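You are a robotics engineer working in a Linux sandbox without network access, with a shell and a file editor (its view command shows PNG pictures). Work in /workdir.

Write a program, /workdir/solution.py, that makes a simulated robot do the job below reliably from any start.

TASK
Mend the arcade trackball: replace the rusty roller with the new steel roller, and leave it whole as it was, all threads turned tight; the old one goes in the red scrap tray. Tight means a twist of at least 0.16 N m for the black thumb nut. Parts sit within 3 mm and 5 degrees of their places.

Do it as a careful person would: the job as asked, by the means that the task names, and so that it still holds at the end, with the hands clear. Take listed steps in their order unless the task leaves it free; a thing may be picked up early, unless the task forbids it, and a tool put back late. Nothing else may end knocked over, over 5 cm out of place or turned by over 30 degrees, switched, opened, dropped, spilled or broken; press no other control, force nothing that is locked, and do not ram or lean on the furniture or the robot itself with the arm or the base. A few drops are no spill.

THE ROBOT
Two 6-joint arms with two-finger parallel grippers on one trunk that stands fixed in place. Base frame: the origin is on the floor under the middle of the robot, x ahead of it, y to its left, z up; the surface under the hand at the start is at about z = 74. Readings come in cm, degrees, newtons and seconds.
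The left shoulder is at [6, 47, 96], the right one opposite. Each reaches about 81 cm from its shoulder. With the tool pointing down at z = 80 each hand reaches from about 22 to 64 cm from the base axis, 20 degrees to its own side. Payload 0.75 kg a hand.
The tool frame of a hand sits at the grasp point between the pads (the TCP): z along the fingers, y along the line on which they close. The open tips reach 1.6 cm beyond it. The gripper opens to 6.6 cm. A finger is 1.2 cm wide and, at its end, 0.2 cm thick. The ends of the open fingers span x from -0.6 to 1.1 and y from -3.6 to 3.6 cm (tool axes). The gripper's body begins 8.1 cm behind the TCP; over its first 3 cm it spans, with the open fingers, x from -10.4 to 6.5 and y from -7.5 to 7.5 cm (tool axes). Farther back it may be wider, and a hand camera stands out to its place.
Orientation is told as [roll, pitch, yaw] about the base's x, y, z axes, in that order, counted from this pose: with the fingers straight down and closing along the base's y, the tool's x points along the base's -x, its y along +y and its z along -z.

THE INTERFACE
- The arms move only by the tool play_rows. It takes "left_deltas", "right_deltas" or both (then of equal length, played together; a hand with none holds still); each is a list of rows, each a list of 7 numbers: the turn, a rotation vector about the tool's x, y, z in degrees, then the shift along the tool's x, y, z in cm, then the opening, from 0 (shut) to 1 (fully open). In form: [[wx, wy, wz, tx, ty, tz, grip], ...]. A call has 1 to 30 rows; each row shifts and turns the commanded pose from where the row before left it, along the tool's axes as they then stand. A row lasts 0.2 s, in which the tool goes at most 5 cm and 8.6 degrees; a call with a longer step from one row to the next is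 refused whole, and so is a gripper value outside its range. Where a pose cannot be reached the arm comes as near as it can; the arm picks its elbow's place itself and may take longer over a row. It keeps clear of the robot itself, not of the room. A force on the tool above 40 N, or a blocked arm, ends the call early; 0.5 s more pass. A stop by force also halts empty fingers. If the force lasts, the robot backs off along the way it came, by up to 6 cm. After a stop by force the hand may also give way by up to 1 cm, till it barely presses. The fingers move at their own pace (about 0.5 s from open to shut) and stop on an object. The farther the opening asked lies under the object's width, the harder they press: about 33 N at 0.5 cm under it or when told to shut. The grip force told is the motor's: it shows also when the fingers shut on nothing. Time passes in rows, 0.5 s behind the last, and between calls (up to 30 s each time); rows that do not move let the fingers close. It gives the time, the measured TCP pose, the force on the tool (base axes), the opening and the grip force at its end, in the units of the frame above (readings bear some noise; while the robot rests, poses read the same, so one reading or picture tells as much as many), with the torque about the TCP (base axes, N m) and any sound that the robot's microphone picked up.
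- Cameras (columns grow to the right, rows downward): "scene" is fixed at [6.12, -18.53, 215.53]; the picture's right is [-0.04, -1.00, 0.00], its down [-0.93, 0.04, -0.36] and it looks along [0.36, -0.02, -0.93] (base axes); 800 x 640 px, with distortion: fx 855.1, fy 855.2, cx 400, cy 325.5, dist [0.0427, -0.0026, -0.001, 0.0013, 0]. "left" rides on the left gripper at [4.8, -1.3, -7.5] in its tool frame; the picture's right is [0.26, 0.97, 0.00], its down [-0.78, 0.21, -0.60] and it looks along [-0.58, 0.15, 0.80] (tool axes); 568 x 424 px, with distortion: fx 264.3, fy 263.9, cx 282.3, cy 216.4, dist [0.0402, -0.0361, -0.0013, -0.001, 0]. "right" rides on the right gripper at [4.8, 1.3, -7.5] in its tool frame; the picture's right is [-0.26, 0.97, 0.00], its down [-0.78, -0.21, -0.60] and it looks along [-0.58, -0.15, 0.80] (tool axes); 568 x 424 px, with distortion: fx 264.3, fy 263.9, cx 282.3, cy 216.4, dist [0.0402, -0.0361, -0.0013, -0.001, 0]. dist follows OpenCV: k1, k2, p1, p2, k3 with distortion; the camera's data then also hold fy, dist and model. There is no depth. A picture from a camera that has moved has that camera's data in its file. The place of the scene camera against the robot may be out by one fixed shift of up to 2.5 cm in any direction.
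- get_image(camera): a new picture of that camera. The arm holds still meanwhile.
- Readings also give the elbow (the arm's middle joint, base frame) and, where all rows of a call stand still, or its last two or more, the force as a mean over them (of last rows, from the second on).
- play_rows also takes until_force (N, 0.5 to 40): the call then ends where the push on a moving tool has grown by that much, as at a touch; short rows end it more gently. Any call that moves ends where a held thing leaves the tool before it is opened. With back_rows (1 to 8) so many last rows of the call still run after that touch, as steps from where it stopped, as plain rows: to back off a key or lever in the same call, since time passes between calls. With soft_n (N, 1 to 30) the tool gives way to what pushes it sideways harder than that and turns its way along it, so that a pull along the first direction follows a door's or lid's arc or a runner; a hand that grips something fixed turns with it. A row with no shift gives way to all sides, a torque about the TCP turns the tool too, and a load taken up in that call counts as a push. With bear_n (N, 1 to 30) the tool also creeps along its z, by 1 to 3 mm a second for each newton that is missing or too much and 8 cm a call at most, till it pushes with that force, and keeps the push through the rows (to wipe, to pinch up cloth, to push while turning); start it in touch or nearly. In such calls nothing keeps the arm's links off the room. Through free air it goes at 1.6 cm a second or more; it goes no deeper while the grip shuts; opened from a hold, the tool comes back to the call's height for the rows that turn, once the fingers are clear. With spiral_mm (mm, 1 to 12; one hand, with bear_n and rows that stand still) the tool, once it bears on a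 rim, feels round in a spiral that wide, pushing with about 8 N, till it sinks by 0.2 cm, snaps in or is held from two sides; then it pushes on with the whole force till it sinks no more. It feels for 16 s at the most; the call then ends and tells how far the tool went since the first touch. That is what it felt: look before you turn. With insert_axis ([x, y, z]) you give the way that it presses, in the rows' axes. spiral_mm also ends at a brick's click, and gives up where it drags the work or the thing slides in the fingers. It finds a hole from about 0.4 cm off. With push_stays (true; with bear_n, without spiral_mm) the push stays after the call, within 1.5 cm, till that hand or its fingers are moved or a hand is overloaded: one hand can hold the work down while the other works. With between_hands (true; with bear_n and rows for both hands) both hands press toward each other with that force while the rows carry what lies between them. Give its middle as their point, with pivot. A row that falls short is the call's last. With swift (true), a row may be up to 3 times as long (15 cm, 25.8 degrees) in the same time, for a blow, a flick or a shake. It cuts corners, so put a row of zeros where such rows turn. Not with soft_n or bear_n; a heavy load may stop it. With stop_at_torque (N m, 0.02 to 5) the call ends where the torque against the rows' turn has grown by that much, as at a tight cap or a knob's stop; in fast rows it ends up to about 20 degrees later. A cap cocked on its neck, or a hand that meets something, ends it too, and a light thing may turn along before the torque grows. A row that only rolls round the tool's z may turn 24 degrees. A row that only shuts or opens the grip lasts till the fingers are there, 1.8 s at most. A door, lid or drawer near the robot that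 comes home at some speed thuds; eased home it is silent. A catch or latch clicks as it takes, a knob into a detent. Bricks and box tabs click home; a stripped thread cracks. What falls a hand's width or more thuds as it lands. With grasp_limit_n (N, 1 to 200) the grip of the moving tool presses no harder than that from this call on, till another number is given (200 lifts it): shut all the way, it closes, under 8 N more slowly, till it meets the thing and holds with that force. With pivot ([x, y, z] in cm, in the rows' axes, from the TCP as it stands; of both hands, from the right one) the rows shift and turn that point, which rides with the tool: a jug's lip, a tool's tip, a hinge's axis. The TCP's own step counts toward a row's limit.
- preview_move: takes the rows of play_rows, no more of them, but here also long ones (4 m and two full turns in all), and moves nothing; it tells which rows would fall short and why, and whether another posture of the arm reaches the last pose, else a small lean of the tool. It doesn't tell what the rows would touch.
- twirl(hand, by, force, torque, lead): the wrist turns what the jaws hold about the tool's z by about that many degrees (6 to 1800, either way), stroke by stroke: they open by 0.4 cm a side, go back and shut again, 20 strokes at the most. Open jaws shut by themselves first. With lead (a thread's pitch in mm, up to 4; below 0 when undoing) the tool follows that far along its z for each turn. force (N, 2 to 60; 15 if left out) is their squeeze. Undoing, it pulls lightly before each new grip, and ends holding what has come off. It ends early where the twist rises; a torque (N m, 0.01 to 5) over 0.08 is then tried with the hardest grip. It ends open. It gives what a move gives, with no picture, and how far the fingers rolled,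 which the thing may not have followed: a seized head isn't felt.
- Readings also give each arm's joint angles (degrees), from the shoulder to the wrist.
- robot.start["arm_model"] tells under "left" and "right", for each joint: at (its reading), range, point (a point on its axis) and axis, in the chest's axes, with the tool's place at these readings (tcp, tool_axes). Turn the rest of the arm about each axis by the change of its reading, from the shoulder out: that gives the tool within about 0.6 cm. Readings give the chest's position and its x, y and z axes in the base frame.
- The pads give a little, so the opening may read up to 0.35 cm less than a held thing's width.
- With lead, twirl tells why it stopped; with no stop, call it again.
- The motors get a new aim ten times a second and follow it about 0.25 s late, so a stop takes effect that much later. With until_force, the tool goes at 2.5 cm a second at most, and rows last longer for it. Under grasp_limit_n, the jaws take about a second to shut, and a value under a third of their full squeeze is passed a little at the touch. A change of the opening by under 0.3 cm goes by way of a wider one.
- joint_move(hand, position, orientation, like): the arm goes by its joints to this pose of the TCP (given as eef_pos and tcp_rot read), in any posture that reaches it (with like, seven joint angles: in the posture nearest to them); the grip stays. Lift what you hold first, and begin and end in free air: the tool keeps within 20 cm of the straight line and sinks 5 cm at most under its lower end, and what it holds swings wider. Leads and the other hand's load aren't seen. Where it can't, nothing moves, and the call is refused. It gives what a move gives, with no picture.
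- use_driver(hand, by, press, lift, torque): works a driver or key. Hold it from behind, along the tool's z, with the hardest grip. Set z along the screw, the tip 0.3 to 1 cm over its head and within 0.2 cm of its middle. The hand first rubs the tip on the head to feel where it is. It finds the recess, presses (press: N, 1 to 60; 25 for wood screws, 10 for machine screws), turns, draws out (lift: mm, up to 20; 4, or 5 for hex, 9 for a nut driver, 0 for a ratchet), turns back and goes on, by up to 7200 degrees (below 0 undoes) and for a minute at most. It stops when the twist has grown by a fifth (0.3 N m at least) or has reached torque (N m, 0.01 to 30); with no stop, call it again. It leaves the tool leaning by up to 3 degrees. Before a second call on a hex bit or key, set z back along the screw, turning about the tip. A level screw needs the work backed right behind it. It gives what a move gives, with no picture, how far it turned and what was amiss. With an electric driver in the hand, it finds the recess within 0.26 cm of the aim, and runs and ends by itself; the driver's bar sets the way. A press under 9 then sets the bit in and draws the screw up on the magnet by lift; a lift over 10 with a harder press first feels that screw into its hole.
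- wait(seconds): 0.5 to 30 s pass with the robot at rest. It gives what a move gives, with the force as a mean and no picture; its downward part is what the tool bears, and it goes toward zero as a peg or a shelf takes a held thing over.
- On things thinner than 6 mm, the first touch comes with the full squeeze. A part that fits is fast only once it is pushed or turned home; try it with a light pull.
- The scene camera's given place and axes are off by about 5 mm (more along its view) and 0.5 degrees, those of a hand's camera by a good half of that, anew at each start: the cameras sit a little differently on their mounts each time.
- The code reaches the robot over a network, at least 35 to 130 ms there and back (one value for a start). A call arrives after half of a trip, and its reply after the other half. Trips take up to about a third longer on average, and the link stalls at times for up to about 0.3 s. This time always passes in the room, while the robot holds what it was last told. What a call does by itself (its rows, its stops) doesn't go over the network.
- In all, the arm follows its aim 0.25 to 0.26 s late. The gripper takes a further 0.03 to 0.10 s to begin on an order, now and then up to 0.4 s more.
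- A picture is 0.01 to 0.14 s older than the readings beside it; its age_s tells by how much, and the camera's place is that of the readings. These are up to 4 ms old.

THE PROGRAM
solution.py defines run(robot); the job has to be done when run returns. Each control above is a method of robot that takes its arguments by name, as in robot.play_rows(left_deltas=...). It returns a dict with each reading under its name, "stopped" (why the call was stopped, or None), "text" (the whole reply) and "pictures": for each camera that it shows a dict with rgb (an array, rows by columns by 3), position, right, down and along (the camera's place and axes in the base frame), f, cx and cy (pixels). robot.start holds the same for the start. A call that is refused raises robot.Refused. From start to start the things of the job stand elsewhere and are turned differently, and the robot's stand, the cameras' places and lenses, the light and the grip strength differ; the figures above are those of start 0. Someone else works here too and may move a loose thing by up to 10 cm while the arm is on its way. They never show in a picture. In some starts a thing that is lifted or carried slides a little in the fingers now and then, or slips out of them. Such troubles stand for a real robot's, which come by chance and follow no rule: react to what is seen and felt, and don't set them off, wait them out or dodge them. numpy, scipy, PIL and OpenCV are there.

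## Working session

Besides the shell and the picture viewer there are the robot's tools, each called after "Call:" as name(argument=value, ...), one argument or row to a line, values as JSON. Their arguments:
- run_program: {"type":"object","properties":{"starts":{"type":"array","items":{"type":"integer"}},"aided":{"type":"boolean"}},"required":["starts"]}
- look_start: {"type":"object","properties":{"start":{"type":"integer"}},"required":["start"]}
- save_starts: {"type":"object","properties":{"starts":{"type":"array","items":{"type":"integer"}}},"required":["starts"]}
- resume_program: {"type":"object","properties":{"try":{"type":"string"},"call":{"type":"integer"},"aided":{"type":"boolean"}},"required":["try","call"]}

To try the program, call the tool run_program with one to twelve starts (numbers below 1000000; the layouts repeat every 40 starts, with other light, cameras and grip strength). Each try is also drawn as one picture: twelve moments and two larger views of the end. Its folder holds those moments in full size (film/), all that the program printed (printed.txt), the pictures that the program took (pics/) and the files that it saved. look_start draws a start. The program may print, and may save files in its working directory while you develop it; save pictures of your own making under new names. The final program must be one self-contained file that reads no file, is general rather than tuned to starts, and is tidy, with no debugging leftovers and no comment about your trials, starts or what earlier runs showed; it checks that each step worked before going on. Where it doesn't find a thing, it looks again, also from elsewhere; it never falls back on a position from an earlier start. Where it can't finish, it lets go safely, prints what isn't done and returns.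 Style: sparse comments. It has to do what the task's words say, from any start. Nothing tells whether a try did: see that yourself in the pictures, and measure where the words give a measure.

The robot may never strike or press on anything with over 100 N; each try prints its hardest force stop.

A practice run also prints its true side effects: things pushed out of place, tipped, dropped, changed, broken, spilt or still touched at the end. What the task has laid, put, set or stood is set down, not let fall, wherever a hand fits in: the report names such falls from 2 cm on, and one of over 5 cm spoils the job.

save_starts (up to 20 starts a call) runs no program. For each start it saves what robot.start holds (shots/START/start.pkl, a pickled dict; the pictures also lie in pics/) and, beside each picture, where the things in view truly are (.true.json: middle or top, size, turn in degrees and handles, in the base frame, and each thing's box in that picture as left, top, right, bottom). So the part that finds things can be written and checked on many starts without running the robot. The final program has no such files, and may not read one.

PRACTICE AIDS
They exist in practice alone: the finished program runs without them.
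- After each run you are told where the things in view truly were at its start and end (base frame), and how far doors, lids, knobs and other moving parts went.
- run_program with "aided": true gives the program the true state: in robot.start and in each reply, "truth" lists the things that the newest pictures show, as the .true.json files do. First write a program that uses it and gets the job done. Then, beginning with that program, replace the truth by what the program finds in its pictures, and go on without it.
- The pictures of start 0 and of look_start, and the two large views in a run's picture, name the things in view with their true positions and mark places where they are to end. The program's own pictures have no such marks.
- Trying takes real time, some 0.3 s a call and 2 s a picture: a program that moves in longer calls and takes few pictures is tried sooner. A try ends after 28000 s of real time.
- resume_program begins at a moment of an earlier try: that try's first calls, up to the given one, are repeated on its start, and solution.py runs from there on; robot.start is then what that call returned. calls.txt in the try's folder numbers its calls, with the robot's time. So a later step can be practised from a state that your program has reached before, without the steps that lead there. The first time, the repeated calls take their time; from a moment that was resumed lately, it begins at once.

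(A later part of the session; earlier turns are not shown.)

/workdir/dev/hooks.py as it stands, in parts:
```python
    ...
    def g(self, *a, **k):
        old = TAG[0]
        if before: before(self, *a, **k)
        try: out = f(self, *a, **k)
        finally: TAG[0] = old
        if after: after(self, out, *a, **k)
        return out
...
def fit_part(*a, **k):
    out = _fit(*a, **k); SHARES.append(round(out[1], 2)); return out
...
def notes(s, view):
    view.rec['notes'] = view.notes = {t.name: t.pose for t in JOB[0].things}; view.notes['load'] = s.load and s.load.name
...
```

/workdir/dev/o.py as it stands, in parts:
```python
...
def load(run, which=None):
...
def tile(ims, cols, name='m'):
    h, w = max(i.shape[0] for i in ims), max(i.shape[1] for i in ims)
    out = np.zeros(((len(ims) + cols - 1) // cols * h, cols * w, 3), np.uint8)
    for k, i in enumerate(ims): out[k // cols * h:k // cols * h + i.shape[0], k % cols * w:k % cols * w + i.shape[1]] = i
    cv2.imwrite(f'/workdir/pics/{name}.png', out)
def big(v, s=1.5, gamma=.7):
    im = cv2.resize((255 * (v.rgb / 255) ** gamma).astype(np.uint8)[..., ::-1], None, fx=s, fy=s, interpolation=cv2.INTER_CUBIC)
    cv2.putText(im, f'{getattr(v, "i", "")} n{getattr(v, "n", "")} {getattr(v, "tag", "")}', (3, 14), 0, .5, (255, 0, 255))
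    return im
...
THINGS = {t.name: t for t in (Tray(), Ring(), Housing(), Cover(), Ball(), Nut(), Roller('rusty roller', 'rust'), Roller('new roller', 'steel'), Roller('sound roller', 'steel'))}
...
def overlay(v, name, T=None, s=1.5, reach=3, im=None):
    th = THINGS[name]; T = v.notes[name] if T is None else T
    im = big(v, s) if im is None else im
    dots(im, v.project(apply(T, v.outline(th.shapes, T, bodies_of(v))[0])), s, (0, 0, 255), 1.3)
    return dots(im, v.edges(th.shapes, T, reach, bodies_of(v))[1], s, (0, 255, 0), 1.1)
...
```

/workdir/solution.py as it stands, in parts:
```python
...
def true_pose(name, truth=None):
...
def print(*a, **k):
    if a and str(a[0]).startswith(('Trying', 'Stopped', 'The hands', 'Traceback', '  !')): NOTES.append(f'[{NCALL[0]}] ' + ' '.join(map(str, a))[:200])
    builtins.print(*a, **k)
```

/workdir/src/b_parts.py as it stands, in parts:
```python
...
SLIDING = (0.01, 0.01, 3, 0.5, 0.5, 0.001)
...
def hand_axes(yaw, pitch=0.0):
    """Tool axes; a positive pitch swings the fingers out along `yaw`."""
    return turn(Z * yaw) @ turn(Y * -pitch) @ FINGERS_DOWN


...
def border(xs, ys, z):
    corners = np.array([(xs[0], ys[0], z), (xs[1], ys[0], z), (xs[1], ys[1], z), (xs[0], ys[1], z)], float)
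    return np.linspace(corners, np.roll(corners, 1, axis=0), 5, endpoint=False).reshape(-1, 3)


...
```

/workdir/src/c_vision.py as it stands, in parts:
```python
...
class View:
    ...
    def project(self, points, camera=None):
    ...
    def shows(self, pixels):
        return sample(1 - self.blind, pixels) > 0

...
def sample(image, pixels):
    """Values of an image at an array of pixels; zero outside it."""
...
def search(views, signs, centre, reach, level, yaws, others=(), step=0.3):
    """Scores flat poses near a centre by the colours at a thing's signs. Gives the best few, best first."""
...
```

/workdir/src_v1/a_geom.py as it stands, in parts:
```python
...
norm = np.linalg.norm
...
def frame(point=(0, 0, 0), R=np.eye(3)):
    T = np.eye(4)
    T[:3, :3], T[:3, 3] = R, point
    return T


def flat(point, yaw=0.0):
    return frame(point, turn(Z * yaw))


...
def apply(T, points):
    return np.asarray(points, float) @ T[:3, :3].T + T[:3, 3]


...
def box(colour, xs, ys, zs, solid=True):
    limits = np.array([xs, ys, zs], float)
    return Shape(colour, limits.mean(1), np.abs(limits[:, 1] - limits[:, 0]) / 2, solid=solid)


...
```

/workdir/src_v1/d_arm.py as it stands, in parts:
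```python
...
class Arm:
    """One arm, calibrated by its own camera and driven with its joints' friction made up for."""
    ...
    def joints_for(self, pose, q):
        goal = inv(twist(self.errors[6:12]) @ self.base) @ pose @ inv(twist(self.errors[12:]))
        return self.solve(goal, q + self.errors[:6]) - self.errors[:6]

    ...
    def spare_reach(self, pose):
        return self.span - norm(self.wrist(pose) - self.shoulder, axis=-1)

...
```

```bash
cd /workdir; (python3 dev/fake.py 0 $(seq 0 19) > /tmp/f1.txt 2>&1 &  python3 dev/fake.py 0 $(seq 20 39) > /tmp/f2.txt 2>&1; wait); cat /tmp/f1.txt /tmp/f2.txt
```

```text
0 (1,-24,0.9,y-55) @6,-11 @-17,0 cover:r1/1 ball:r0/0 @-15,14 rusty:r1/7 rusty:l4/3 new:r8/12 ball:r0/0 cover:r1/1 nut:r9/9 (8, 1, 4) 2736
1 (4,-20,0.9,y-57) @5,-11 @-17,0 cover:r1/1 @5,-24 new:r4/4 ball:r4/2 @-24,13 rusty:r7/4 rusty:l4/3 new:r8/1 ball:r2/4 cover:r1/1 nut:r18/18 (6, 1, 4) 2799
2 (-11,-8,0.1,y159) @6,-11 @9,-30 cover:r1/0 ball:r0/0 @-11,9 rusty:r1/7 rusty:l4/3 new:r7/1 ball:r0/0 cover:r0/1 nut:r6/6 (10, 1, 4) 2632
3 (-10,-19,0.1,y103) @5,-11 @9,-30 cover:r1/0 ball:r4/2 @-11,4 rusty:r1/7 rusty:l4/3 new:r12/4 ball:r2/4 cover:r0/1 nut:r18/18 (10, 1, 3) 2685
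4 (5,-17,0.9,y45) @2,-11 @9,-30 cover:r1/0 @9,-11 new:r6/5 ball:r4/2 @-11,4 rusty:r1/7 rusty:l4/3 new:r9/6 ball:r2/4 cover:r0/1 nut:r18/18 (7, 1, 3) 2798
5 (-2,-14,0.9,y-144) @5,-11 @9,-30 cover:r1/0 ball:r4/2 @-11,4 rusty:r1/7 rusty:l4/3 new:r42/4 ball:r2/4 cover:r0/1 nut:r18/18 (10, 1, 3) 2670
6 (-5,-12,0.9,y95) @9,-10 @9,-30 cover:r1/0 ball:r0/0 @-11,14 rusty:r1/7 rusty:l4/3 new:r11/2 ball:r0/0 cover:r0/1 nut:r0/0 (10, 1, 4) 2699
7 (4,-15,0.9,y100) @-2,-11 @9,-30 cover:r1/0 @-11,-15 new:r3/3 ball:r4/2 @-11,4 rusty:r1/7 rusty:l4/3 new:r9/1 ball:r2/4 cover:r0/1 nut:r18/18 (10, 1, 3) 2798
8 (9,-14,1.3,y82) @3,-11 @9,-30 cover:r1/0 @12,-11 new:r3/3 ball:r0/0 @-11,14 rusty:r1/7 rusty:l4/3 new:r9/1 ball:r0/0 cover:r0/1 nut:r0/0 (10, 1, 4) 2808
9 (-1,10,0.9,y-18) @5,-11 @9,-30 cover:r1/0 ball:r4/2 @-11,4 rusty:r1/7 rusty:l4/3 @-11,4 new:l4/4 new:r7/1 ball:r2/4 cover:r0/1 nut:r18/18 (10, 1, 3) 2893
10 (14,5,0.9,y-131) @12,-3 @0,15 cover:r1/1 ball:r0/0 @-11,24 rusty:r1/7 rusty:l4/4 new:r16/17 ball:r0/0 cover:r1/1 nut:r0/0 (7, 1, 5) 2696
11 (-11,3,0.1,y-170) @5,-11 @9,-30 cover:r1/0 ball:r4/2 @-17,0 rusty:r1/6 rusty:l4/3 new:r7/1 ball:r2/4 cover:r0/1 nut:r18/18 (10, 1, 3) 2682
12 (-2,-10,0.9,y-84) @5,-11 @9,-30 cover:r1/0 ball:r4/2 @-11,4 rusty:r1/7 rusty:l4/3 new:r7/1 ball:r2/4 cover:r0/1 nut:r18/18 (10, 1, 3) 2677
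13 (8,10,0.9,y-92) @6,-11 @9,-30 cover:r1/0 ball:r0/0 @-11,9 rusty:r1/7 rusty:l4/3 @-11,9 new:l45/26 new:r7/1 ball:r0/0 cover:r0/1 nut:r6/6 (6, 1, 5) 2835
14 (-11,0,0.1,y-169) @5,-11 @9,-30 cover:r1/0 ball:r5/2 @-17,8 rusty:r1/6 rusty:l4/3 new:r7/1 ball:r2/5 cover:r0/1 nut:r18/18 (7, 1, 4) 2703
15 (-11,3,0.1,y37) @5,-11 @9,-30 cover:r1/0 ball:r5/2 @-17,8 rusty:r1/6 rusty:l4/3 new:r10/1 ball:r2/5 cover:r0/1 nut:r18/18 (7, 1, 4) 2734
16 (4,-10,0.9,y37) @-3,-11 @9,-30 cover:r1/0 ball:r5/2 @-11,4 rusty:r1/7 rusty:l4/3 new:r3/12 ball:r2/5 cover:r0/1 nut:r18/18 (10, 1, 3) 2716
17 (11,-15,0.9,y110) @4,-11 @9,-30 cover:r1/0 @12,-11 new:r4/14 ball:r5/2 @-11,4 rusty:r1/7 rusty:l4/3 new:r15/2 ball:r2/5 cover:r0/1 nut:r18/18 (6, 1, 5) 2773
18 (-7,-15,0.7,y177) @6,-11 @9,-30 cover:r1/0 ball:r0/0 @-11,9 rusty:r1/7 rusty:l4/3 new:r6/12 ball:r0/0 cover:r0/1 nut:r6/6 (10, 1, 4) 2628
19 (-3,-22,0.9,y-153) @5,-11 @9,-30 cover:r1/0 ball:r4/2 @-11,4 rusty:r1/7 rusty:l4/3 new:r0/7 ball:r2/4 cover:r0/1 nut:r18/18 (10, 1, 3) 2677
20 (7,-17,1.3,y136) @2,-11 @9,-30 cover:r1/0 @-2,-35 new:r4/4 ball:r4/2 @-11,4 rusty:r1/7 rusty:l4/3 new:r7/1 ball:r2/4 cover:r0/1 nut:r18/18 (10, 1, 3) 2799
21 (8,-12,0.9,y-18) @0,-11 @9,-30 cover:r1/0 @8,-11 new:r3/3 ball:r4/2 @-11,4 rusty:r1/7 rusty:l4/3 new:r9/1 ball:r2/4 cover:r0/1 nut:r18/18 (10, 1, 3) 2795
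22 (12,-1,0.9,y-94) @6,-11 @9,-30 cover:r1/0 ball:r0/0 @-11,9 rusty:r1/7 rusty:l4/3 new:r34/16 ball:r0/0 cover:r0/1 nut:r6/6 (6, 1, 5) 2645
23 (1,-24,0.9,y-77) @4,-11 @-17,0 cover:r1/1 ball:r4/4 @-22,13 rusty:r1/6 rusty:l4/3 new:r8/1 ball:r4/4 cover:r1/1 nut:r21/21 (7, 1, 4) 2624
24 (-3,-11,0.9,y0) @6,-11 @9,-30 cover:r1/0 ball:r0/0 @-15,14 rusty:r1/7 rusty:l4/3 new:r10/1 ball:r0/0 cover:r0/1 nut:r9/9 (8, 1, 4) 2777
25 (-5,-26,0.9,y87) @6,-11 @9,-30 cover:r1/0 ball:r3/2 @-11,4 rusty:r1/7 rusty:l4/3 new:r23/2 ball:r2/3 cover:r0/1 nut:r18/18 (10, 1, 3) 2689
26 (2,-18,0.9,y-102) @4,-11 @10,-30 cover:r1/0 @-11,-18 new:r2/1 ball:r4/4 @-15,9 rusty:r1/7 rusty:l4/3 new:r7/1 ball:r4/4 cover:r0/1 nut:r21/21 (8, 1, 4) 2709
27 (-1,-23,0.9,y-156) @5,-11 @10,-30 cover:r1/0 ball:r4/2 @-11,4 rusty:r1/7 rusty:l4/3 new:r1/8 ball:r2/4 cover:r0/1 nut:r18/18 (10, 1, 3) 2685
28 (-6,-24,0.9,y-118) @5,-11 @9,-30 cover:r1/0 ball:r4/2 @-11,4 rusty:r1/7 rusty:l4/3 new:r46/12 ball:r2/4 cover:r0/1 nut:r18/18 (10, 1, 3) 2683
29 (-4,-26,0.9,y-177) @5,-11 @9,-30 cover:r1/0 ball:r5/2 @-11,4 rusty:r1/7 rusty:l4/3 new:r6/1 ball:r2/5 cover:r0/1 nut:r18/18 (10, 1, 3) 2708
30 (13,-8,0.9,y109) @6,-11 @9,-30 cover:r1/0 ball:r0/0 @-11,9 rusty:r1/7 rusty:l4/3 new:r16/2 ball:r0/0 cover:r0/1 nut:r6/6 (9, 1, 5) 2640
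31 (11,-12,0.9,y162) @3,-11 @9,-30 cover:r1/0 @11,-12 new:r8/8 ball:r0/0 @-15,14 rusty:r1/7 rusty:l4/3 new:r10/9 ball:r0/0 cover:r0/1 nut:r9/9 (7, 1, 3) 2844
32 (-5,-23,0.7,y-167) @5,-11 @9,-30 cover:r1/0 ball:r4/2 @-11,4 rusty:r1/7 rusty:l4/3 new:r7/2 ball:r2/4 cover:r0/1 nut:r18/18 (10, 1, 3) 2678
33 (-6,-24,0.9,y-57) @5,-11 @9,-30 cover:r1/0 ball:r4/2 @-11,4 rusty:r1/7 rusty:l4/3 new:r67/12 ball:r2/4 cover:r0/1 nut:r18/18 (10, 1, 3) 2711
34 (7,-22,0.9,y-175) @5,-11 @-17,0 cover:r1/1 @7,-25 new:r3/3 ball:r5/2 @-24,13 rusty:r7/4 rusty:l4/3 new:r6/1 ball:r2/5 cover:r1/1 nut:r18/18 (6, 1, 4) 2795
35 (12,-13,0.9,y111) @4,-11 @9,-30 cover:r1/0 @12,-11 new:r8/14 ball:r4/2 @-11,4 rusty:r1/7 rusty:l4/3 new:r15/2 ball:r2/4 cover:r0/1 nut:r18/18 (6, 1, 5) 2778
36 (11,7,0.9,y-108) @6,-11 @9,-30 cover:r1/0 ball:r0/0 @-11,9 rusty:r1/7 rusty:l4/3 @-11,9 new:r77/31 new:r7/1 ball:r0/0 cover:r0/1 nut:r6/6 (4, 1, 5) 2771
37 (-11,3,0.1,y6) @5,-11 @9,-30 cover:r1/0 ball:r4/2 @-18,3 rusty:r1/6 rusty:l4/3 new:r9/1 ball:r2/4 cover:r0/1 nut:r18/18 (10, 1, 3) 2700
38 (4,-22,0.9,y158) @5,-11 @-17,0 cover:r1/1 @6,-24 new:r1/1 ball:r4/2 @-24,13 rusty:r7/4 rusty:l4/3 new:r7/1 ball:r2/4 cover:r1/1 nut:r18/18 (6, 1, 4) 2792
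39 (5,-21,0.9,y-147) @5,-11 @-17,0 cover:r1/1 @7,-26 new:r0/1 ball:r4/2 @-24,13 rusty:r7/4 rusty:l4/3 new:r6/1 ball:r2/4 cover:r1/1 nut:r18/18 (6, 1, 4) 2795
```

```bash
cd /workdir
cat > /tmp/a.py <<'EOF'
exec(open('/workdir/dev/o.py').read())
vs = load('038_start36', lambda i, d: 548 <= d['n'] <= 603)
for v in vs: print(v.i, v.n, v.tag, v.hand[:3,3], v.hand[:3,2], v.width, true_pose('housing', v.truth)[:2,3], true_pose('new roller', v.truth)[:3,3])
tile([big(v, 1) for v in vs if 'reach' in v.tag or v.n in (564, 567)][:6], 3)
EOF
python3 /tmp/a.py; sed -n 548,566p runs/038_start36/calls.txt; ls -la --time-style=full-iso runs/038_start*/solution.py runs/038_start*/state_1*
```

```text
83 550 reach new roller [8.7  3.8  6.48] [ 0.37  0.25 -0.9 ] 6.59 [0.15 0.  ] [11.49  6.68  0.87]
84 555 reach new roller [10.61  4.76  4.34] [ 0.4   0.26 -0.88] 2.08 [0.55 0.37] [11.49  6.68  0.87]
85 564 inspect housing [-1.73 -0.73 10.24] [-0.02 -0.01 -1.  ] 6.56 [-1.35 -0.03] [11.59  6.68  0.87]
86 567 inspect housing [-1.04  0.42 11.93] [ 0.01  0.01 -1.  ] 6.56 [-1.35 -0.03] [11.59  6.68  0.87]
87 570 inspect housing [ 0.1   1.36 10.97] [ 0. -0. -1.] 6.56 [-1.35 -0.03] [11.59  6.68  0.87]
88 573 inspect new roller [8.7 4.6 8.8] [ 0.23  0.19 -0.95] 6.56 [-1.35 -0.03] [11.59  6.68  0.87]
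89 576 inspect new roller [9.66 5.79 7.06] [ 0.28  0.24 -0.93] 6.56 [-1.35 -0.03] [11.59  6.68  0.87]
90 579 inspect new roller [9.88 5.15 8.16] [ 0.28  0.24 -0.93] 6.56 [-1.35 -0.03] [11.59  6.68  0.87]
91 582 reach new roller [9.42 3.75 7.14] [ 0.33  0.26 -0.91] 6.56 [-1.35 -0.03] [11.59  6.68  0.87]
92 588 reach new roller [10.29  4.77  3.77] [ 0.32  0.25 -0.91] 2.24 [-1.35 -0.03] [11.59  6.68  0.87]
93 597 hover new roller [-11.94   7.12   5.14] [ 0.    0.35 -0.94] 1.27 [-1.35 -0.03] [-12.01   8.8    4.  ]
94 602 hover new roller [-11.94   7.4    2.58] [-0.01  0.36 -0.93] 1.27 [-1.35 -0.03] [-12.01   9.1    1.5 ]
548 913.4 s play_rows
549 914.3 s play_rows
550 914.4 s get_image
551 915.9 s play_rows
552 917.4 s play_rows
553 918.6 s play_rows
554 919.6 s play_rows
555 919.7 s get_image
556 920.9 s play_rows
557 923.1 s play_rows
558 924.5 s play_rows
559 925.8 s play_rows
560 927.6 s play_rows
561 934.3 s play_rows
562 936.3 s play_rows
563 937.2 s play_rows
564 937.3 s get_image
565 940.7 s play_rows
566 941.7 s play_rows
-rw-r--r-- 1 agent agent 78131 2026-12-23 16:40:47.714465501 +0000 runs/038_start13/solution.py
-rw-r--r-- 1 agent agent  6302 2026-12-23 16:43:09.074725855 +0000 runs/038_start13/state_1_88.bin
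-rw-r--r-- 1 agent agent 78131 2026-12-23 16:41:16.529109994 +0000 runs/038_start22/solution.py
-rw-r--r-- 1 agent agent  6463 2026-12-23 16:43:31.356015327 +0000 runs/038_start22/state_1_87.bin
-rw-r--r-- 1 agent agent 78131 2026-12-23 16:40:44.657127903 +0000 runs/038_start23/solution.py
-rw-r--r-- 1 agent agent  6811 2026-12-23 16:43:00.097522557 +0000 runs/038_start23/state_1_87.bin
-rw-r--r-- 1 agent agent 78131 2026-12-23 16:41:22.008341787 +0000 runs/038_start36/solution.py
-rw-r--r-- 1 agent agent  6647 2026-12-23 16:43:38.350923090 +0000 runs/038_start36/state_1_87.bin
-rw-r--r-- 1 agent agent 78131 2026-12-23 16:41:20.402269183 +0000 runs/038_start38/solution.py
-rw-r--r-- 1 agent agent  6579 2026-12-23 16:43:38.563417098 +0000 runs/038_start38/state_1_87.bin
-rw-r--r-- 1 agent agent 78131 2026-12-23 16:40:46.380083431 +0000 runs/038_start58/solution.py
-rw-r--r-- 1 agent agent  6440 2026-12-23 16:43:10.899233447 +0000 runs/038_start58/state_1_87.bin
-rw-r--r-- 1 agent agent 78131 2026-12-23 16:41:19.636328618 +0000 runs/038_start60/solution.py
-rw-r--r-- 1 agent agent  6594 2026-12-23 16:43:35.488079681 +0000 runs/038_start60/state_1_87.bin
-rw-r--r-- 1 agent agent 78131 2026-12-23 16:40:45.848748012 +0000 runs/038_start72/solution.py
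-rw-r--r-- 1 agent agent  6585 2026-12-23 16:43:07.254980594 +0000 runs/038_start72/state_1_87.bin
```

View /workdir/pics/m.png

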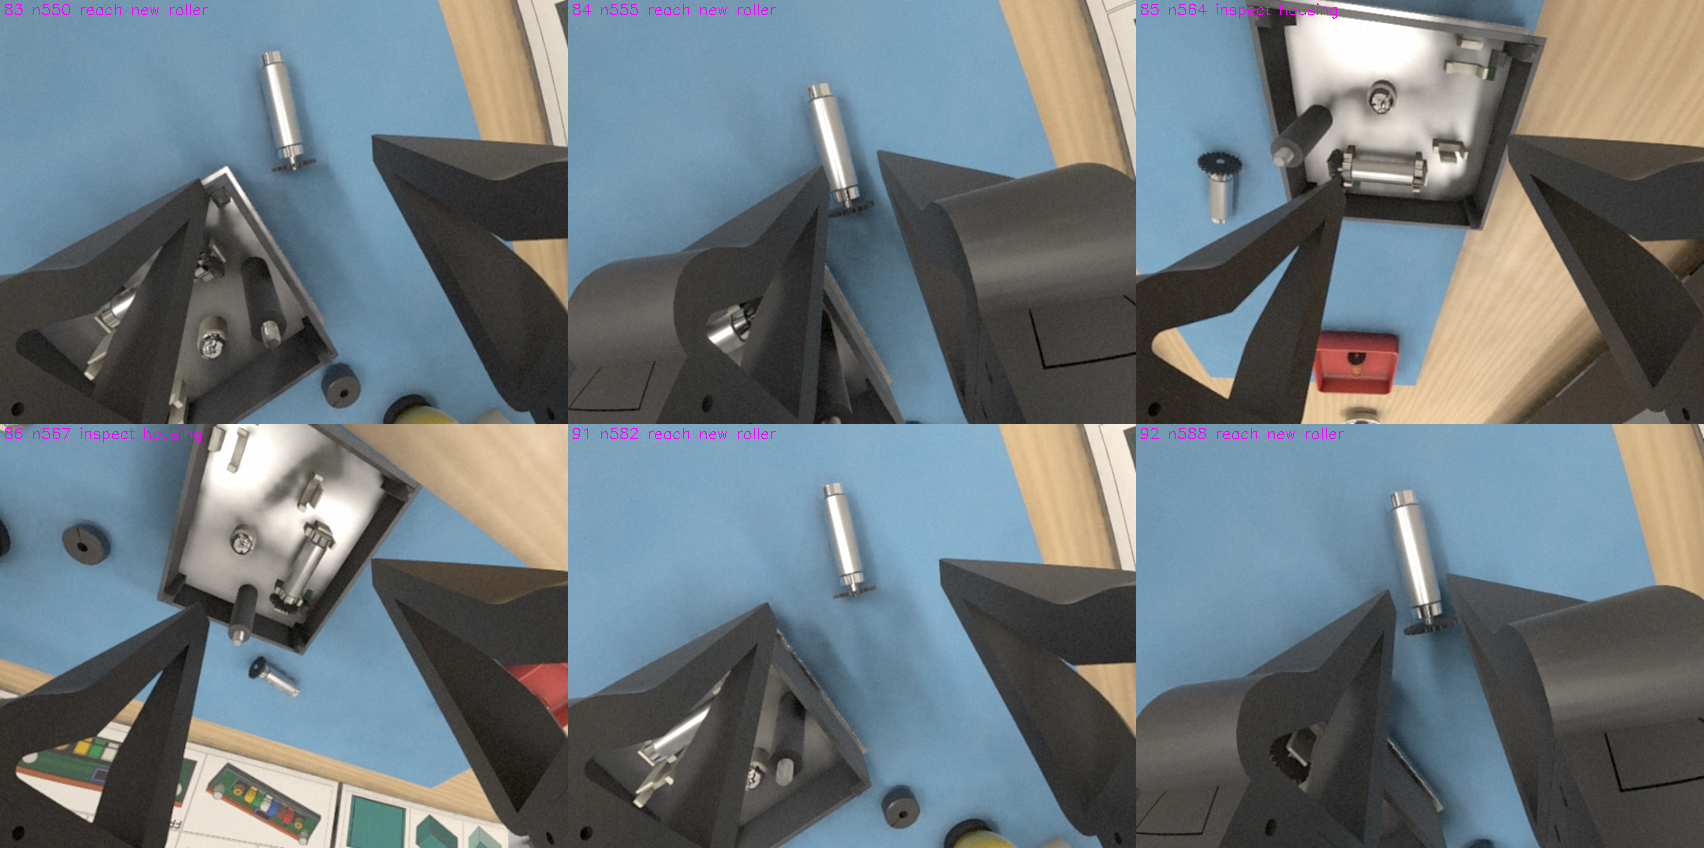

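Call:
run_program(
  starts=[38],
  aided=true,
)

```text
start 38: the program ran to its end; ended at 9 s after 72 calls; force stops 0; side effects: none; picture: runs/039_start38/film.png
truly, at the start (base frame, cm): new steel roller middle [49.4, -26.0, 75.7], turned 158.0 degrees; large yellow ball middle [46.0, -4.0, 79.6], turned -90.0 degrees; cream trackball cover middle [46.8, -4.0, 80.7], turned -90.0 degrees; black thumb nut middle [51.6, -4.0, 82.0], turned -90.0 degrees; red scrap tray top [47.5, 27.0, 75.2], turned -90.0 degrees; arcade trackball housing middle [46.8, -4.0, 78.3], turned -90.0 degrees; red scrap tray middle [47.5, 27.0, 76.0], turned -90.0 degrees; blue work board middle [53.5, -4.0, 75.4], turned -90.0 degrees
truly, at the end (base frame, cm): new steel roller middle [49.4, -26.0, 75.7], turned 158.0 degrees; large yellow ball middle [46.0, -4.0, 79.6], turned -90.0 degrees; cream trackball cover middle [46.8, -4.0, 80.7], turned -90.0 degrees; black thumb nut middle [51.6, -4.0, 82.0], turned -90.0 degrees; red scrap tray top [47.5, 27.0, 75.2], turned -90.0 degrees; arcade trackball housing middle [46.8, -4.0, 78.3], turned -90.0 degrees; red scrap tray middle [47.5, 27.0, 76.0], turned -90.0 degrees; blue work board middle [53.5, -4.0, 75.4], turned -90.0 degrees
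['stopped', 'text', 'right hand would fall short', 'truth', 'pictures'] right hand would fall short: row 1, 2, 3, 4, 5, 6, 7, 8, 9, 15, 16, 17, 18, 19, 20, 21, 22, 23, 24, 25, 26, 27, 28 (row 1: joint 2 at its end (1 is at the shoulder); short by 5.1 cm and 0.0 degrees; no clear posture reaches the last pose from here)
right 76 10 [(34, 'row 1'), (34, 'row 1'), (34, 'row 1'), (34, 'row 1')]
right 76 0 [(20, 'row 15'), (23, 'row 12'), (20, 'row 15'), (23, 'row 12')]
right 76 -10 [(20, 'row 15'), (23, 'row 12'), (20, 'row 15'), (23, 'row 12')]
right 76 -20 [(22, 'row 13'), (23, 'row 12'), (20, 'row 15'), (23, 'row 12')]
right 76 -30 [(22, 'row 13'), (23, 'row 12'), (20, 'row 15'), (23, 'row 12')]
right 84 10 [(34, 'row 1'), (34, 'row 1'), (34, 'row 1'), (34, 'row 1')]
right 84 0 [(18, 'row 17'), (20, 'row 15'), (17, 'row 18'), (20, 'row 15')]
right 84 -10 [(18, 'row 17'), (20, 'row 15'), (17, 'row 18'), (20, 'row 15')]
right 84 -20 [(18, 'row 17'), (20, 'row 15'), (17, 'row 18'), (20, 'row 15')]
right 84 -30 [(18, 'row 17'), (21, 'row 14'), (17, 'row 18'), (21, 'row 14')]
right 92 10 [(34, 'row 1'), (34, 'row 1'), (34, 'row 1'), (34, 'row 1')]
right 92 0 [None, None, None, None]
right 92 -10 [None, None, None, None]
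right 92 -20 [None, None, None, None]
right 92 -30 [None, None, None, None]
left 76 0 [(20, 'row 15'), (23, 'row 12'), (20, 'row 15'), (23, 'row 12')]
left 84 0 [(18, 'row 17'), (20, 'row 15'), (17, 'row 18'), (20, 'row 15')]
left 92 0 [None, None, None, None]
```

```bash
cd /workdir; grep -h -B5 -A14 "left the tool" runs/032_start0/printed.txt | head -22 | cut -c1-170; echo; grep -h -B5 -A4 "left the tool" runs/027_start37/printed.txt | head -12 | cut -c1-200;  echo; grep -h -B4 -A6 "412  *hold" runs/038_start36/printed.txt | cut -c1-170; cat > /tmp/a.py <<'EOF'
exec(open('/workdir/dev/o.py').read())
vs = load('038_start36', lambda i, d: 411 <= d['n'] <= 420)
tile([overlay(v, 'ball', s=1.2) for v in vs][:2], 2)
EOF
python3 /tmp/a.py
```

```text
503   inspect rusty roller 0.84 0.19 0.83 0.70 0.32 0.23 (array([-13.43,  14.01,   0.13]), 'err[-0.01  0.01  0.06] y-0 t5/39')
503   choose rusty roller left ['4', '3'] ['1', '3']
507     track rusty roller 0.82 0.82 err[-0.02  0.05  0.06] y-0 t5/39
513     track rusty roller 0.82 0.85 err[-0.04  0.05  0.06] y-0 t5/39
524   picked rusty roller w1.28 F[-0.3, -0.4, -3.1] tz0.01 lean 0 roll 150
  ! 525 ['stopped in row 9 (left hand): the held thing left the tool; the commanded pose is now the measured one']
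Trying again, because the rusty roller slipped out of the fingers.
536   inspect scrap tray 0.84 0.83 0.84 0.84 0.46 0.28 0.41 0.00 (array([ 1.58, 31.08, -0.  ]), 'err[ 0.08  0.08 -0.  ] y-0 t0/0')
554   inspect rusty roller 0.09 0.02 0.80 0.79 0.50 0.38 0.80 0.80 0.81 0.75 0.31 0.18 0.42 0.24 (array([-13.08,  14.39,  -0.01]), 'err[ 0.03  0.09 -0.08] y-0 t5/66')
554   choose rusty roller left ['4', '3'] ['1', '3']
558     track rusty roller 0.84 0.82 err[-0.02  0.1  -0.08] y0 t5/66
565     track rusty roller 0.81 0.82 err[-0.04  0.11 -0.08] y-0 t5/66
570   picked rusty roller w1.28 F[0.8, -0.9, -3.2] tz0.03 lean 0 roll 148
573     hold rusty roller 0.61 [ 0.   -0.91 -0.06 -0.01  0.03 -0.04] err[ 0.08  0.11 -0.05] y0 t5/65
573     track scrap tray 0.67 0.67 err[ 0.07  0.11 -0.  ] y1 t0/0
584     hold rusty roller 0.79 [ 0.02  0.06  0.01  0.01  0.01 -0.06] err[ 0.02  0.13 -0.04] y-0 t5/65
584     track scrap tray 0.58 0.57 err[ 0.07  0.14 -0.  ] y1 t0/0
590   release rusty roller w1.28 F[-0.3, -1.7, 3.0] tz0.02 [ 1.64 31.07  1.36]
601   inspect rusty roller 0.61 0.67 0.61 0.61 0.33 0.38 (array([ 1.65, 31.08,  1.23]), 'err[ 0.05  0.08 -0.04] y1 t6/68')
601     track scrap tray 0.85 0.85 err[ 0.07  0.09 -0.  ] y-0 t0/0

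[np.float64(1.4887634634677556), np.float64(1.8005585877151946)]
(array([ 0.02, -0.2 ,  0.  ]), np.float64(-51.51853853871779)) [  -0.   -175.     -0.      0.39    0.      1.02]
73 at miss [ 0.12  0.11 -0.11  0.01 -0.08 -0.1 ] lead [ 0.07  0.3   0.98  0.18 -0.97 -0.37] w 2.19 F [1.3, -0.9, 2.0] [-0.11, 0.02, -0.01]
1.29
new roller [35.0, -0.7, 77.6] y6.0 t7
  ! 78 ['stopped in row 8 (right hand): the held thing left the tool; the commanded pose is now the measured one']

390     track ball 0.97 0.98 err[-0.02 -0.03  0.  ] t0/1
397     track ball 0.94 0.95 err[-0.03 -0.06  0.  ] t0/1
403   picked ball w5.59 F[0.1, 0.6, -4.5] tz0.02 lean 0 roll -4
406     hold ball 0.98 [ 0.01  0.01 -0.02  0.01 -0.01  0.01] err[-0.04 -0.07  0.1 ] t1/0
412     hold ball 0.29 [ -0.03 -38.64   0.     0.01   0.     0.71] err[-0.1  -0.09  0.11] t39/1
419   release ball w5.59 F[2.5, 3.9, 4.2] tz-0.11 [  8.98 -18.57   3.14]
430   inspect ball 1.00 1.00 1.00 1.00 0.04 0.05 0.02 0.02 (array([  9.  , -18.54,   3.06]), 'err[-0.   -0.04 -0.04] t0/39')
430     track ball rest 0.00 0.00 err[-0.04 -0.13  0.  ] t0/
430 t 630 sim 725
Done: take out the ball
439   inspect housing 0.86 0.86 0.86 0.85 0.08 0.08 0.08 0.06 (array([ 0.1 , -0.09,  0.  ]), 'err[-0.05 -0.09  0.  ] y-0 t0/0')
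```

View /workdir/pics/m.png

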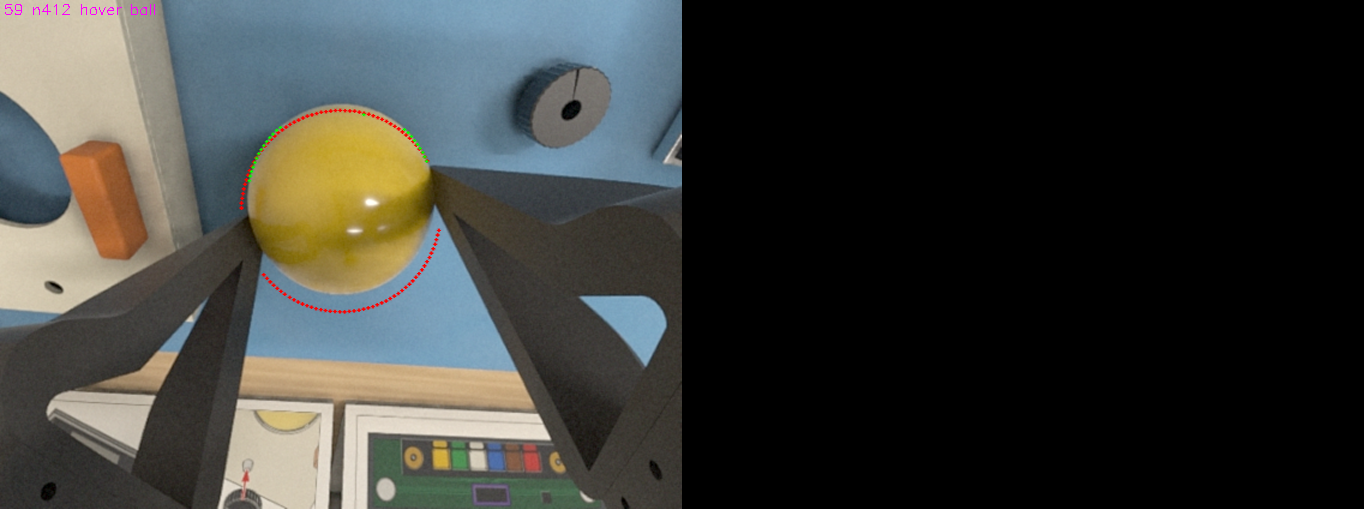

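```bash
cd /workdir; cat > /tmp/a.py <<'EOF'
exec(open('/workdir/dev/o.py').read())
import types
for n in (0, 38, 23):
    start = pickle.load(open(f'/workdir/shots/{n}/start.pkl', 'rb'))
    a = Arm(types.SimpleNamespace(start=start), 'right')
    print(n, a.shoulder, a.span, a.hand_length, a.limits.tolist(), start['chest position'])
for z in (-6, -4, -2, 0, 2, 5, 10):
    out = []
    q = a.q
    for r in np.arange(40, 61, .1):
        T = frame(a.shoulder + [r * .7, r * .714, z - a.hand_length], hand_axes(45))
        if a.spare_reach(T) < 0.3: break
        q = a.joints_for(T, q)
        for s in (4, 2.2, 1.5, 1, .5):
            if abs(a.spare_reach(T) - s) < .05: out.append('%.1f: %.0f %.0f' % (s, q[1], q[2]))
    print(z, *out, sep=' | ')
EOF
python3 /tmp/a.py
```

```text
0 [  6.02 -47.    96.  ] 60.58940695054638 19.97045317462776 [[-175.0, 175.0], [-104.0, 70.0], [2.0, 178.0], [-175.0, 175.0], [-105.0, 126.0], [-175.0, 175.0]] [-0.0, 0.0, 96.0]
38 [  6.01 -46.98  96.  ] 60.573429791550964 19.981053525777867 [[-175.0, 175.0], [-104.0, 70.0], [2.0, 178.0], [-175.0, 175.0], [-105.0, 126.0], [-175.0, 175.0]] [0.01, 0.02, 96.0]
23 [  6.03 -46.99  96.01] 60.58241550750758 19.971146687158452 [[-175.0, 175.0], [-104.0, 70.0], [2.0, 178.0], [-175.0, 175.0], [-105.0, 126.0], [-175.0, 175.0]] [0.01, 0.01, 96.01]
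-6 | 4.0: 64 53 | 2.2: 69 42 | 1.5: 72 37 | 1.0: 74 32 | 0.5: 77 26
-4 | 4.0: 62 53 | 2.2: 68 42 | 1.5: 70 36 | 1.0: 73 31 | 0.5: 76 25
-2 | 4.0: 60 53 | 2.2: 66 42 | 1.5: 68 36 | 1.0: 71 31 | 0.5: 74 25
0 | 4.0: 58 53 | 2.2: 64 42 | 1.5: 66 37 | 1.0: 69 32 | 0.5: 72 26
2 | 4.0: 56 53 | 2.2: 62 42 | 1.5: 64 36 | 1.0: 67 31 | 0.5: 70 25
5 | 4.0: 53 53 | 2.2: 59 42 | 1.5: 61 36 | 1.0: 64 32 | 0.5: 67 25
10 | 4.0: 48 53 | 2.2: 54 42 | 1.5: 56 37 | 1.0: 59 32 | 0.5: 62 26 | 0.5: 62 25
```

```bash
cd /workdir; cat > dev/stat.py <<'EOF'
import re, sys, glob, collections, numpy as np
S = collections.defaultdict(list)
for f in sum([glob.glob(f'/workdir/runs/{r}_*/printed.txt') for r in sys.argv[1:]], []):
    for l in open(f):
        m = re.match(r'(\d+) +(track|inspect) ([a-z ]+) ((?:\d\.\d\d )+)(.*)', l)
        if m:
            e = re.search(r'err\[(.*?)\]', l)
            S[m.group(2), m.group(3)].append((max(map(float, m.group(4).split())), np.linalg.norm(list(map(float, e.group(1).split()))) if e else np.nan, f.split('/')[3].replace('_start', '/') + '@' + m.group(1)))
for k, v in sorted(S.items()):
    v.sort(); e = sorted([x for x in v if x[1] == x[1]], key=lambda x: -x[1])
    print(*k, len(v), 'low', *['%.2f(%s)' % (x[0], x[2]) for x in v[:3]], 'med %.2f' % v[len(v) // 2][0], '| err', *['%.2f(%s)' % x[1:] for x in e[:2]])
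EOF
python3 dev/stat.py 032 038
```

```text
inspect ball 21 low 0.93(032/5@748) 0.93(038/22@653) 0.94(038/23@707) med 1.00 | err 0.11(038/36@714) 0.09(038/60@521)
inspect ball rest 12 low 0.62(038/13@78) 0.68(038/60@78) 0.70(032/5@77) med 0.75 | err 0.18(032/8@77) 0.17(038/23@78)
inspect cover 23 low 0.54(038/38@442) 0.66(038/23@442) 0.71(032/0@399) med 0.84 | err 0.12(032/8@353) 0.12(032/37@435)
inspect housing 44 low 0.78(038/60@684) 0.79(032/8@569) 0.79(038/38@527) med 0.84 | err 0.10(038/36@439) 0.10(038/36@547)
inspect new roller 28 low 0.59(038/13@88) 0.64(038/22@87) 0.64(038/38@87) med 0.70 | err 0.18(038/36@621) 0.17(038/60@475)
inspect rusty roller 21 low 0.65(032/8@559) 0.66(038/22@546) 0.67(032/0@601) med 0.76 | err 0.16(032/37@558) 0.16(038/60@621)
inspect scrap tray 31 low 0.21(038/38@649) 0.25(038/38@595) 0.25(038/38@703) med 0.37 | err 0.18(038/72@68) 0.12(032/0@67)
inspect thumb nut 11 low 0.89(038/38@388) 0.90(038/22@342) 0.90(038/58@349) med 0.91 | err 0.10(032/0@355) 0.10(038/60@394)
track ball 42 low 0.85(032/37@444) 0.87(038/38@488) 0.87(032/37@626) med 0.96 | err 0.14(038/23@451) 0.11(038/23@445)
track ball rest 11 low 0.00(038/38@518) 0.00(038/22@445) 0.00(038/13@457) med 0.00 | err 0.18(032/8@446) 0.17(038/23@493)
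track cover 340 low 0.00(038/22@665) 0.05(038/58@665) 0.69(038/36@731) med 0.88 | err 6.20(038/58@665) 5.11(038/22@665)
track housing 70 low 0.06(038/13@739) 0.09(038/58@748) 0.12(032/5@805) med 0.85 | err 0.17(038/22@739) 0.13(032/8@593)
track new roller 32 low 0.50(032/37@572) 0.56(038/22@566) 0.58(032/37@579) med 0.69 | err 0.25(032/37@572) 0.19(038/60@639)
track rusty roller 44 low 0.61(038/38@538) 0.61(038/38@530) 0.63(032/8@465) med 0.78 | err 0.21(032/5@596) 0.19(038/23@565)
track scrap tray 31 low 0.41(032/8@516) 0.45(032/8@540) 0.45(032/8@529) med 0.67 | err 0.20(038/23@586) 0.19(038/23@575)
track thumb nut 20 low 0.83(032/5@812) 0.84(032/37@723) 0.85(032/0@766) med 0.96 | err 0.14(032/0@766) 0.13(038/60@794)
```

```bash
cd /workdir; cat > /tmp/a.py <<'EOF'
exec(open('/workdir/dev/o.py').read())
ims = [overlay(v, 'scrap tray', s=1.1) for v in load('032_start8', lambda i, d: d['n'] in (516, 540, 556))]
ims += [overlay(v, 'cover', true_pose('cover', v.truth), s=1.1) for v in load('038_start38', lambda i, d: 434 < d['n'] <= 442)]
tile(ims, 3)
EOF
python3 /tmp/a.py
```

```text
(no output)
```

View /workdir/pics/m.png

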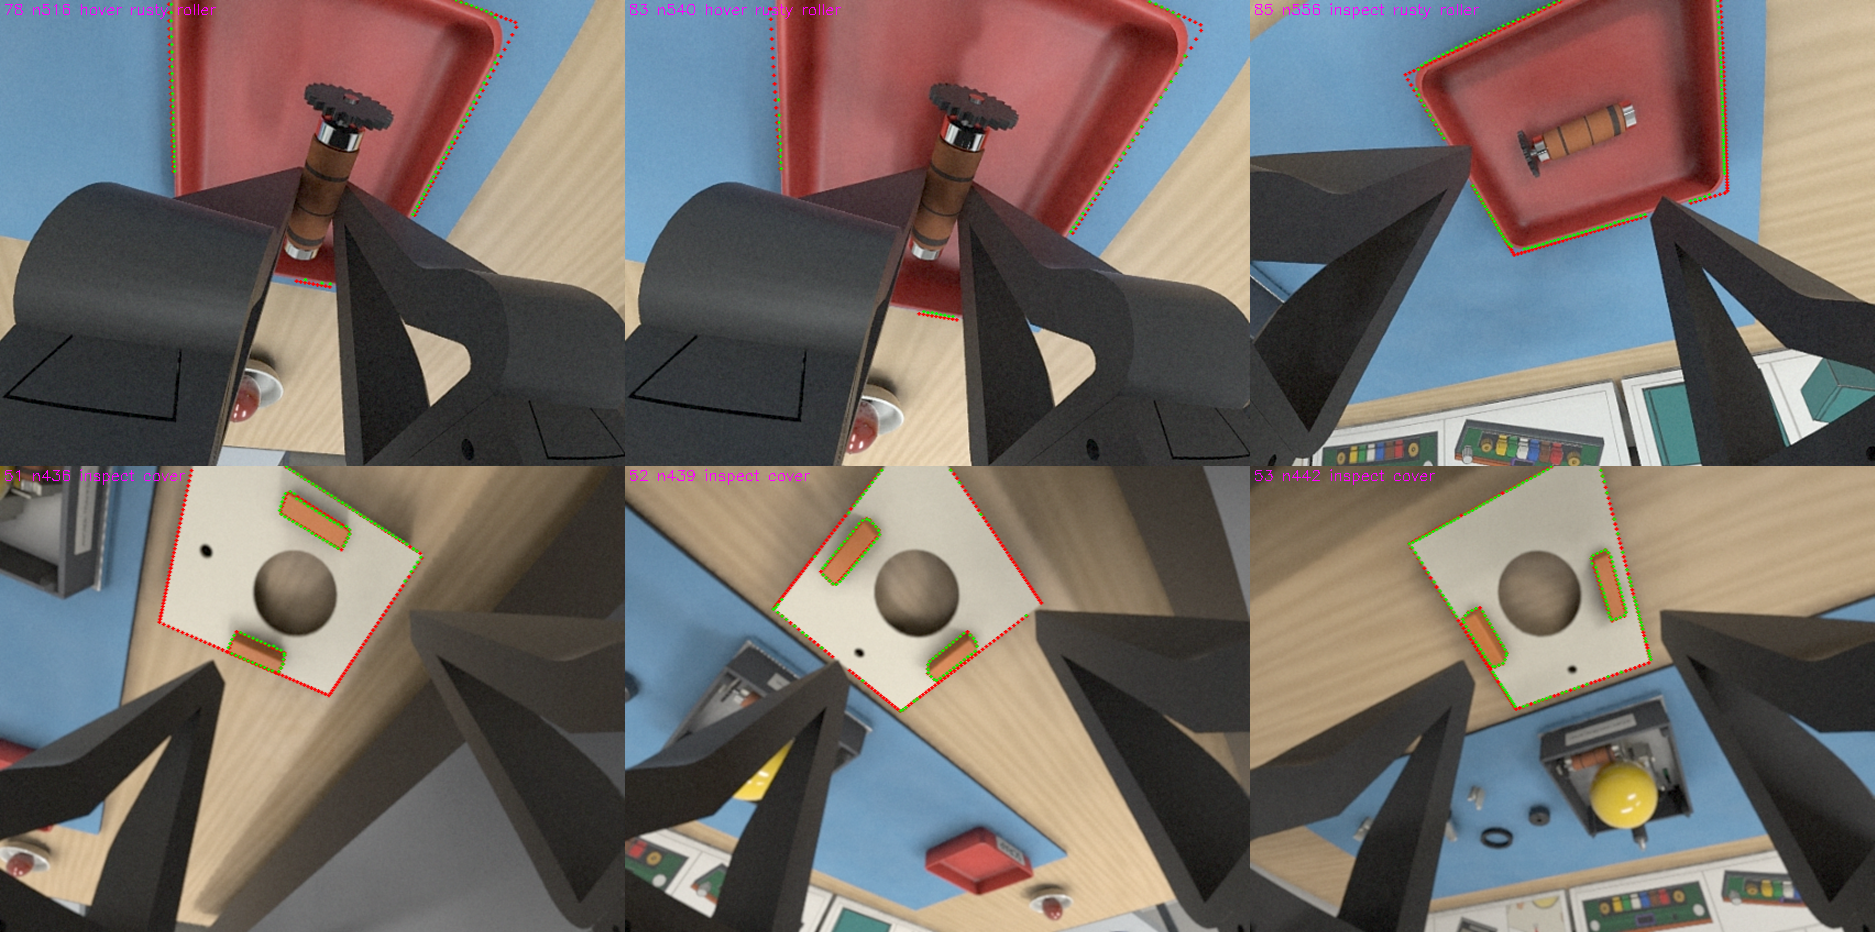

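```bash
cd /workdir; cat > /tmp/a.py <<'EOF'
exec(open('/workdir/dev/o.py').read())
for run in ('038_start38', '038_start23', '032_start0'):
  for v in load(run, lambda i, d: 'cover' in d['tag'] and 'hover' not in d['tag'] and true_pose('cover', d['truth'])[0, 3] < -10):
    T = true_pose('cover', v.truth)
    f = lambda pts: np.percentile([sample(t, v.project(apply(T, pts))[v.shows(v.project(apply(T, pts)))]) for t in v.tones], [20, 50, 80], axis=1).T.ravel()
    print(run, v.n, f(border((-5.2, 6.9), (-5.2, 5.2), 0)), f(border((-6, 7.7), (-6, 6), 0)))
# tray size
runs = [r.split('/')[-1] for r in glob.glob('runs/03[28]_*') if '72' not in r and 't38' not in r]
res = {}
for run in runs:
    vs = load(run, lambda i, d: d['tag'] == 'inspect scrap tray' or d['tag'] == 'hover rusty roller' and d['hand'][1, 3] > 25)
    for s, top in itertools.product((0, .05, .1, .15), (2.5, 2.4, 2.3)):
        sh = [box('red', (-5 + s, 5 - s), (-6 + s, 6 - s), (0, top), solid=False)]
        res.setdefault((s, top), []).extend(fit_part(g, sh, flat((1.5, 31, 0)), SLIDING, [(THINGS['rusty roller'].shapes, g[0].notes['rusty roller'])] if len(g) == 1 else [])[1] for g in [vs[:3]] + [[v] for v in vs[3:] if 'hover' in v.tag])
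for k, r in res.items(): print(k, np.percentile(r, [0, 10, 50]))
EOF
python3 /tmp/a.py
```

```text
038_start38 436 [-0.01 -0.01 -0.    0.08  0.09  0.09  0.28  0.51  0.56] [ 0.12  0.12  0.13  0.2   0.22  0.24 -0.14 -0.01  0.19]
038_start38 439 [-0.01 -0.    0.    0.09  0.09  0.1   0.29  0.43  0.59] [ 0.11  0.12  0.14  0.19  0.21  0.24 -0.32 -0.26  0.1 ]
038_start38 442 [-0.    0.    0.01  0.09  0.09  0.1   0.32  0.39  0.5 ] [ 0.13  0.14  0.15  0.2   0.24  0.26 -0.37 -0.22 -0.02]
038_start23 436 [-0.01 -0.01 -0.    0.07  0.08  0.09  0.36  0.53  0.55] [ 0.1   0.12  0.13  0.19  0.21  0.23 -0.07  0.02  0.2 ]
038_start23 439 [-0.    0.    0.01  0.08  0.08  0.09  0.28  0.46  0.55] [ 0.12  0.13  0.14  0.19  0.21  0.24 -0.47 -0.21  0.1 ]
038_start23 442 [-0.    0.    0.01  0.08  0.09  0.09  0.37  0.4   0.46] [ 0.13  0.14  0.16  0.21  0.24  0.26 -0.28 -0.18 -0.06]
038_start23 719 [-0.    0.01  0.24  0.08  0.09  0.26  0.    0.34  0.45] [ 0.07  0.13  0.14  0.12  0.23  0.25 -1.14 -0.42 -0.09]
038_start23 727 [-0.01  0.    0.35  0.09  0.09  0.36 -0.    0.21  0.42] [-0.26  0.12  0.14 -0.15  0.24  0.26 -0.66 -0.31  0.17]
032_start0 393 [-0.01 -0.    0.    0.08  0.09  0.09  0.31  0.52  0.56] [ 0.11  0.12  0.14  0.19  0.21  0.24 -0.13 -0.02  0.22]
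032_start0 396 [-0.    0.    0.01  0.08  0.09  0.1   0.32  0.5   0.58] [ 0.06  0.13  0.14  0.08  0.22  0.24 -1.07 -0.22  0.11]
032_start0 399 [0.   0.   0.01 0.09 0.09 0.09 0.44 0.47 0.49] [ 0.11  0.15  0.16  0.18  0.25  0.27 -0.44 -0.13 -0.01]
032_start0 723 [-0.    0.    0.15  0.09  0.09  0.2   0.    0.44  0.53] [ 0.05  0.13  0.15  0.07  0.23  0.24 -1.18 -0.49  0.2 ]
032_start0 731 [-0.    0.01  0.44  0.09  0.09  0.41 -0.08  0.01  0.4 ] [-0.31  0.13  0.15 -0.17  0.25  0.26 -0.63 -0.18  0.13]
(0, 2.5) [0.37 0.44 0.78]
(0, 2.4) [0.4  0.7  0.86]
(0, 2.3) [0.32 0.42 0.61]
(0.05, 2.5) [0.53 0.63 0.8 ]
(0.05, 2.4) [0.38 0.48 0.58]
(0.05, 2.3) [0.27 0.34 0.47]
(0.1, 2.5) [0.35 0.45 0.57]
(0.1, 2.4) [0.23 0.33 0.48]
(0.1, 2.3) [0.3  0.38 0.47]
(0.15, 2.5) [0.24 0.35 0.48]
(0.15, 2.4) [0.19 0.29 0.47]
(0.15, 2.3) [0.2  0.36 0.47]
```

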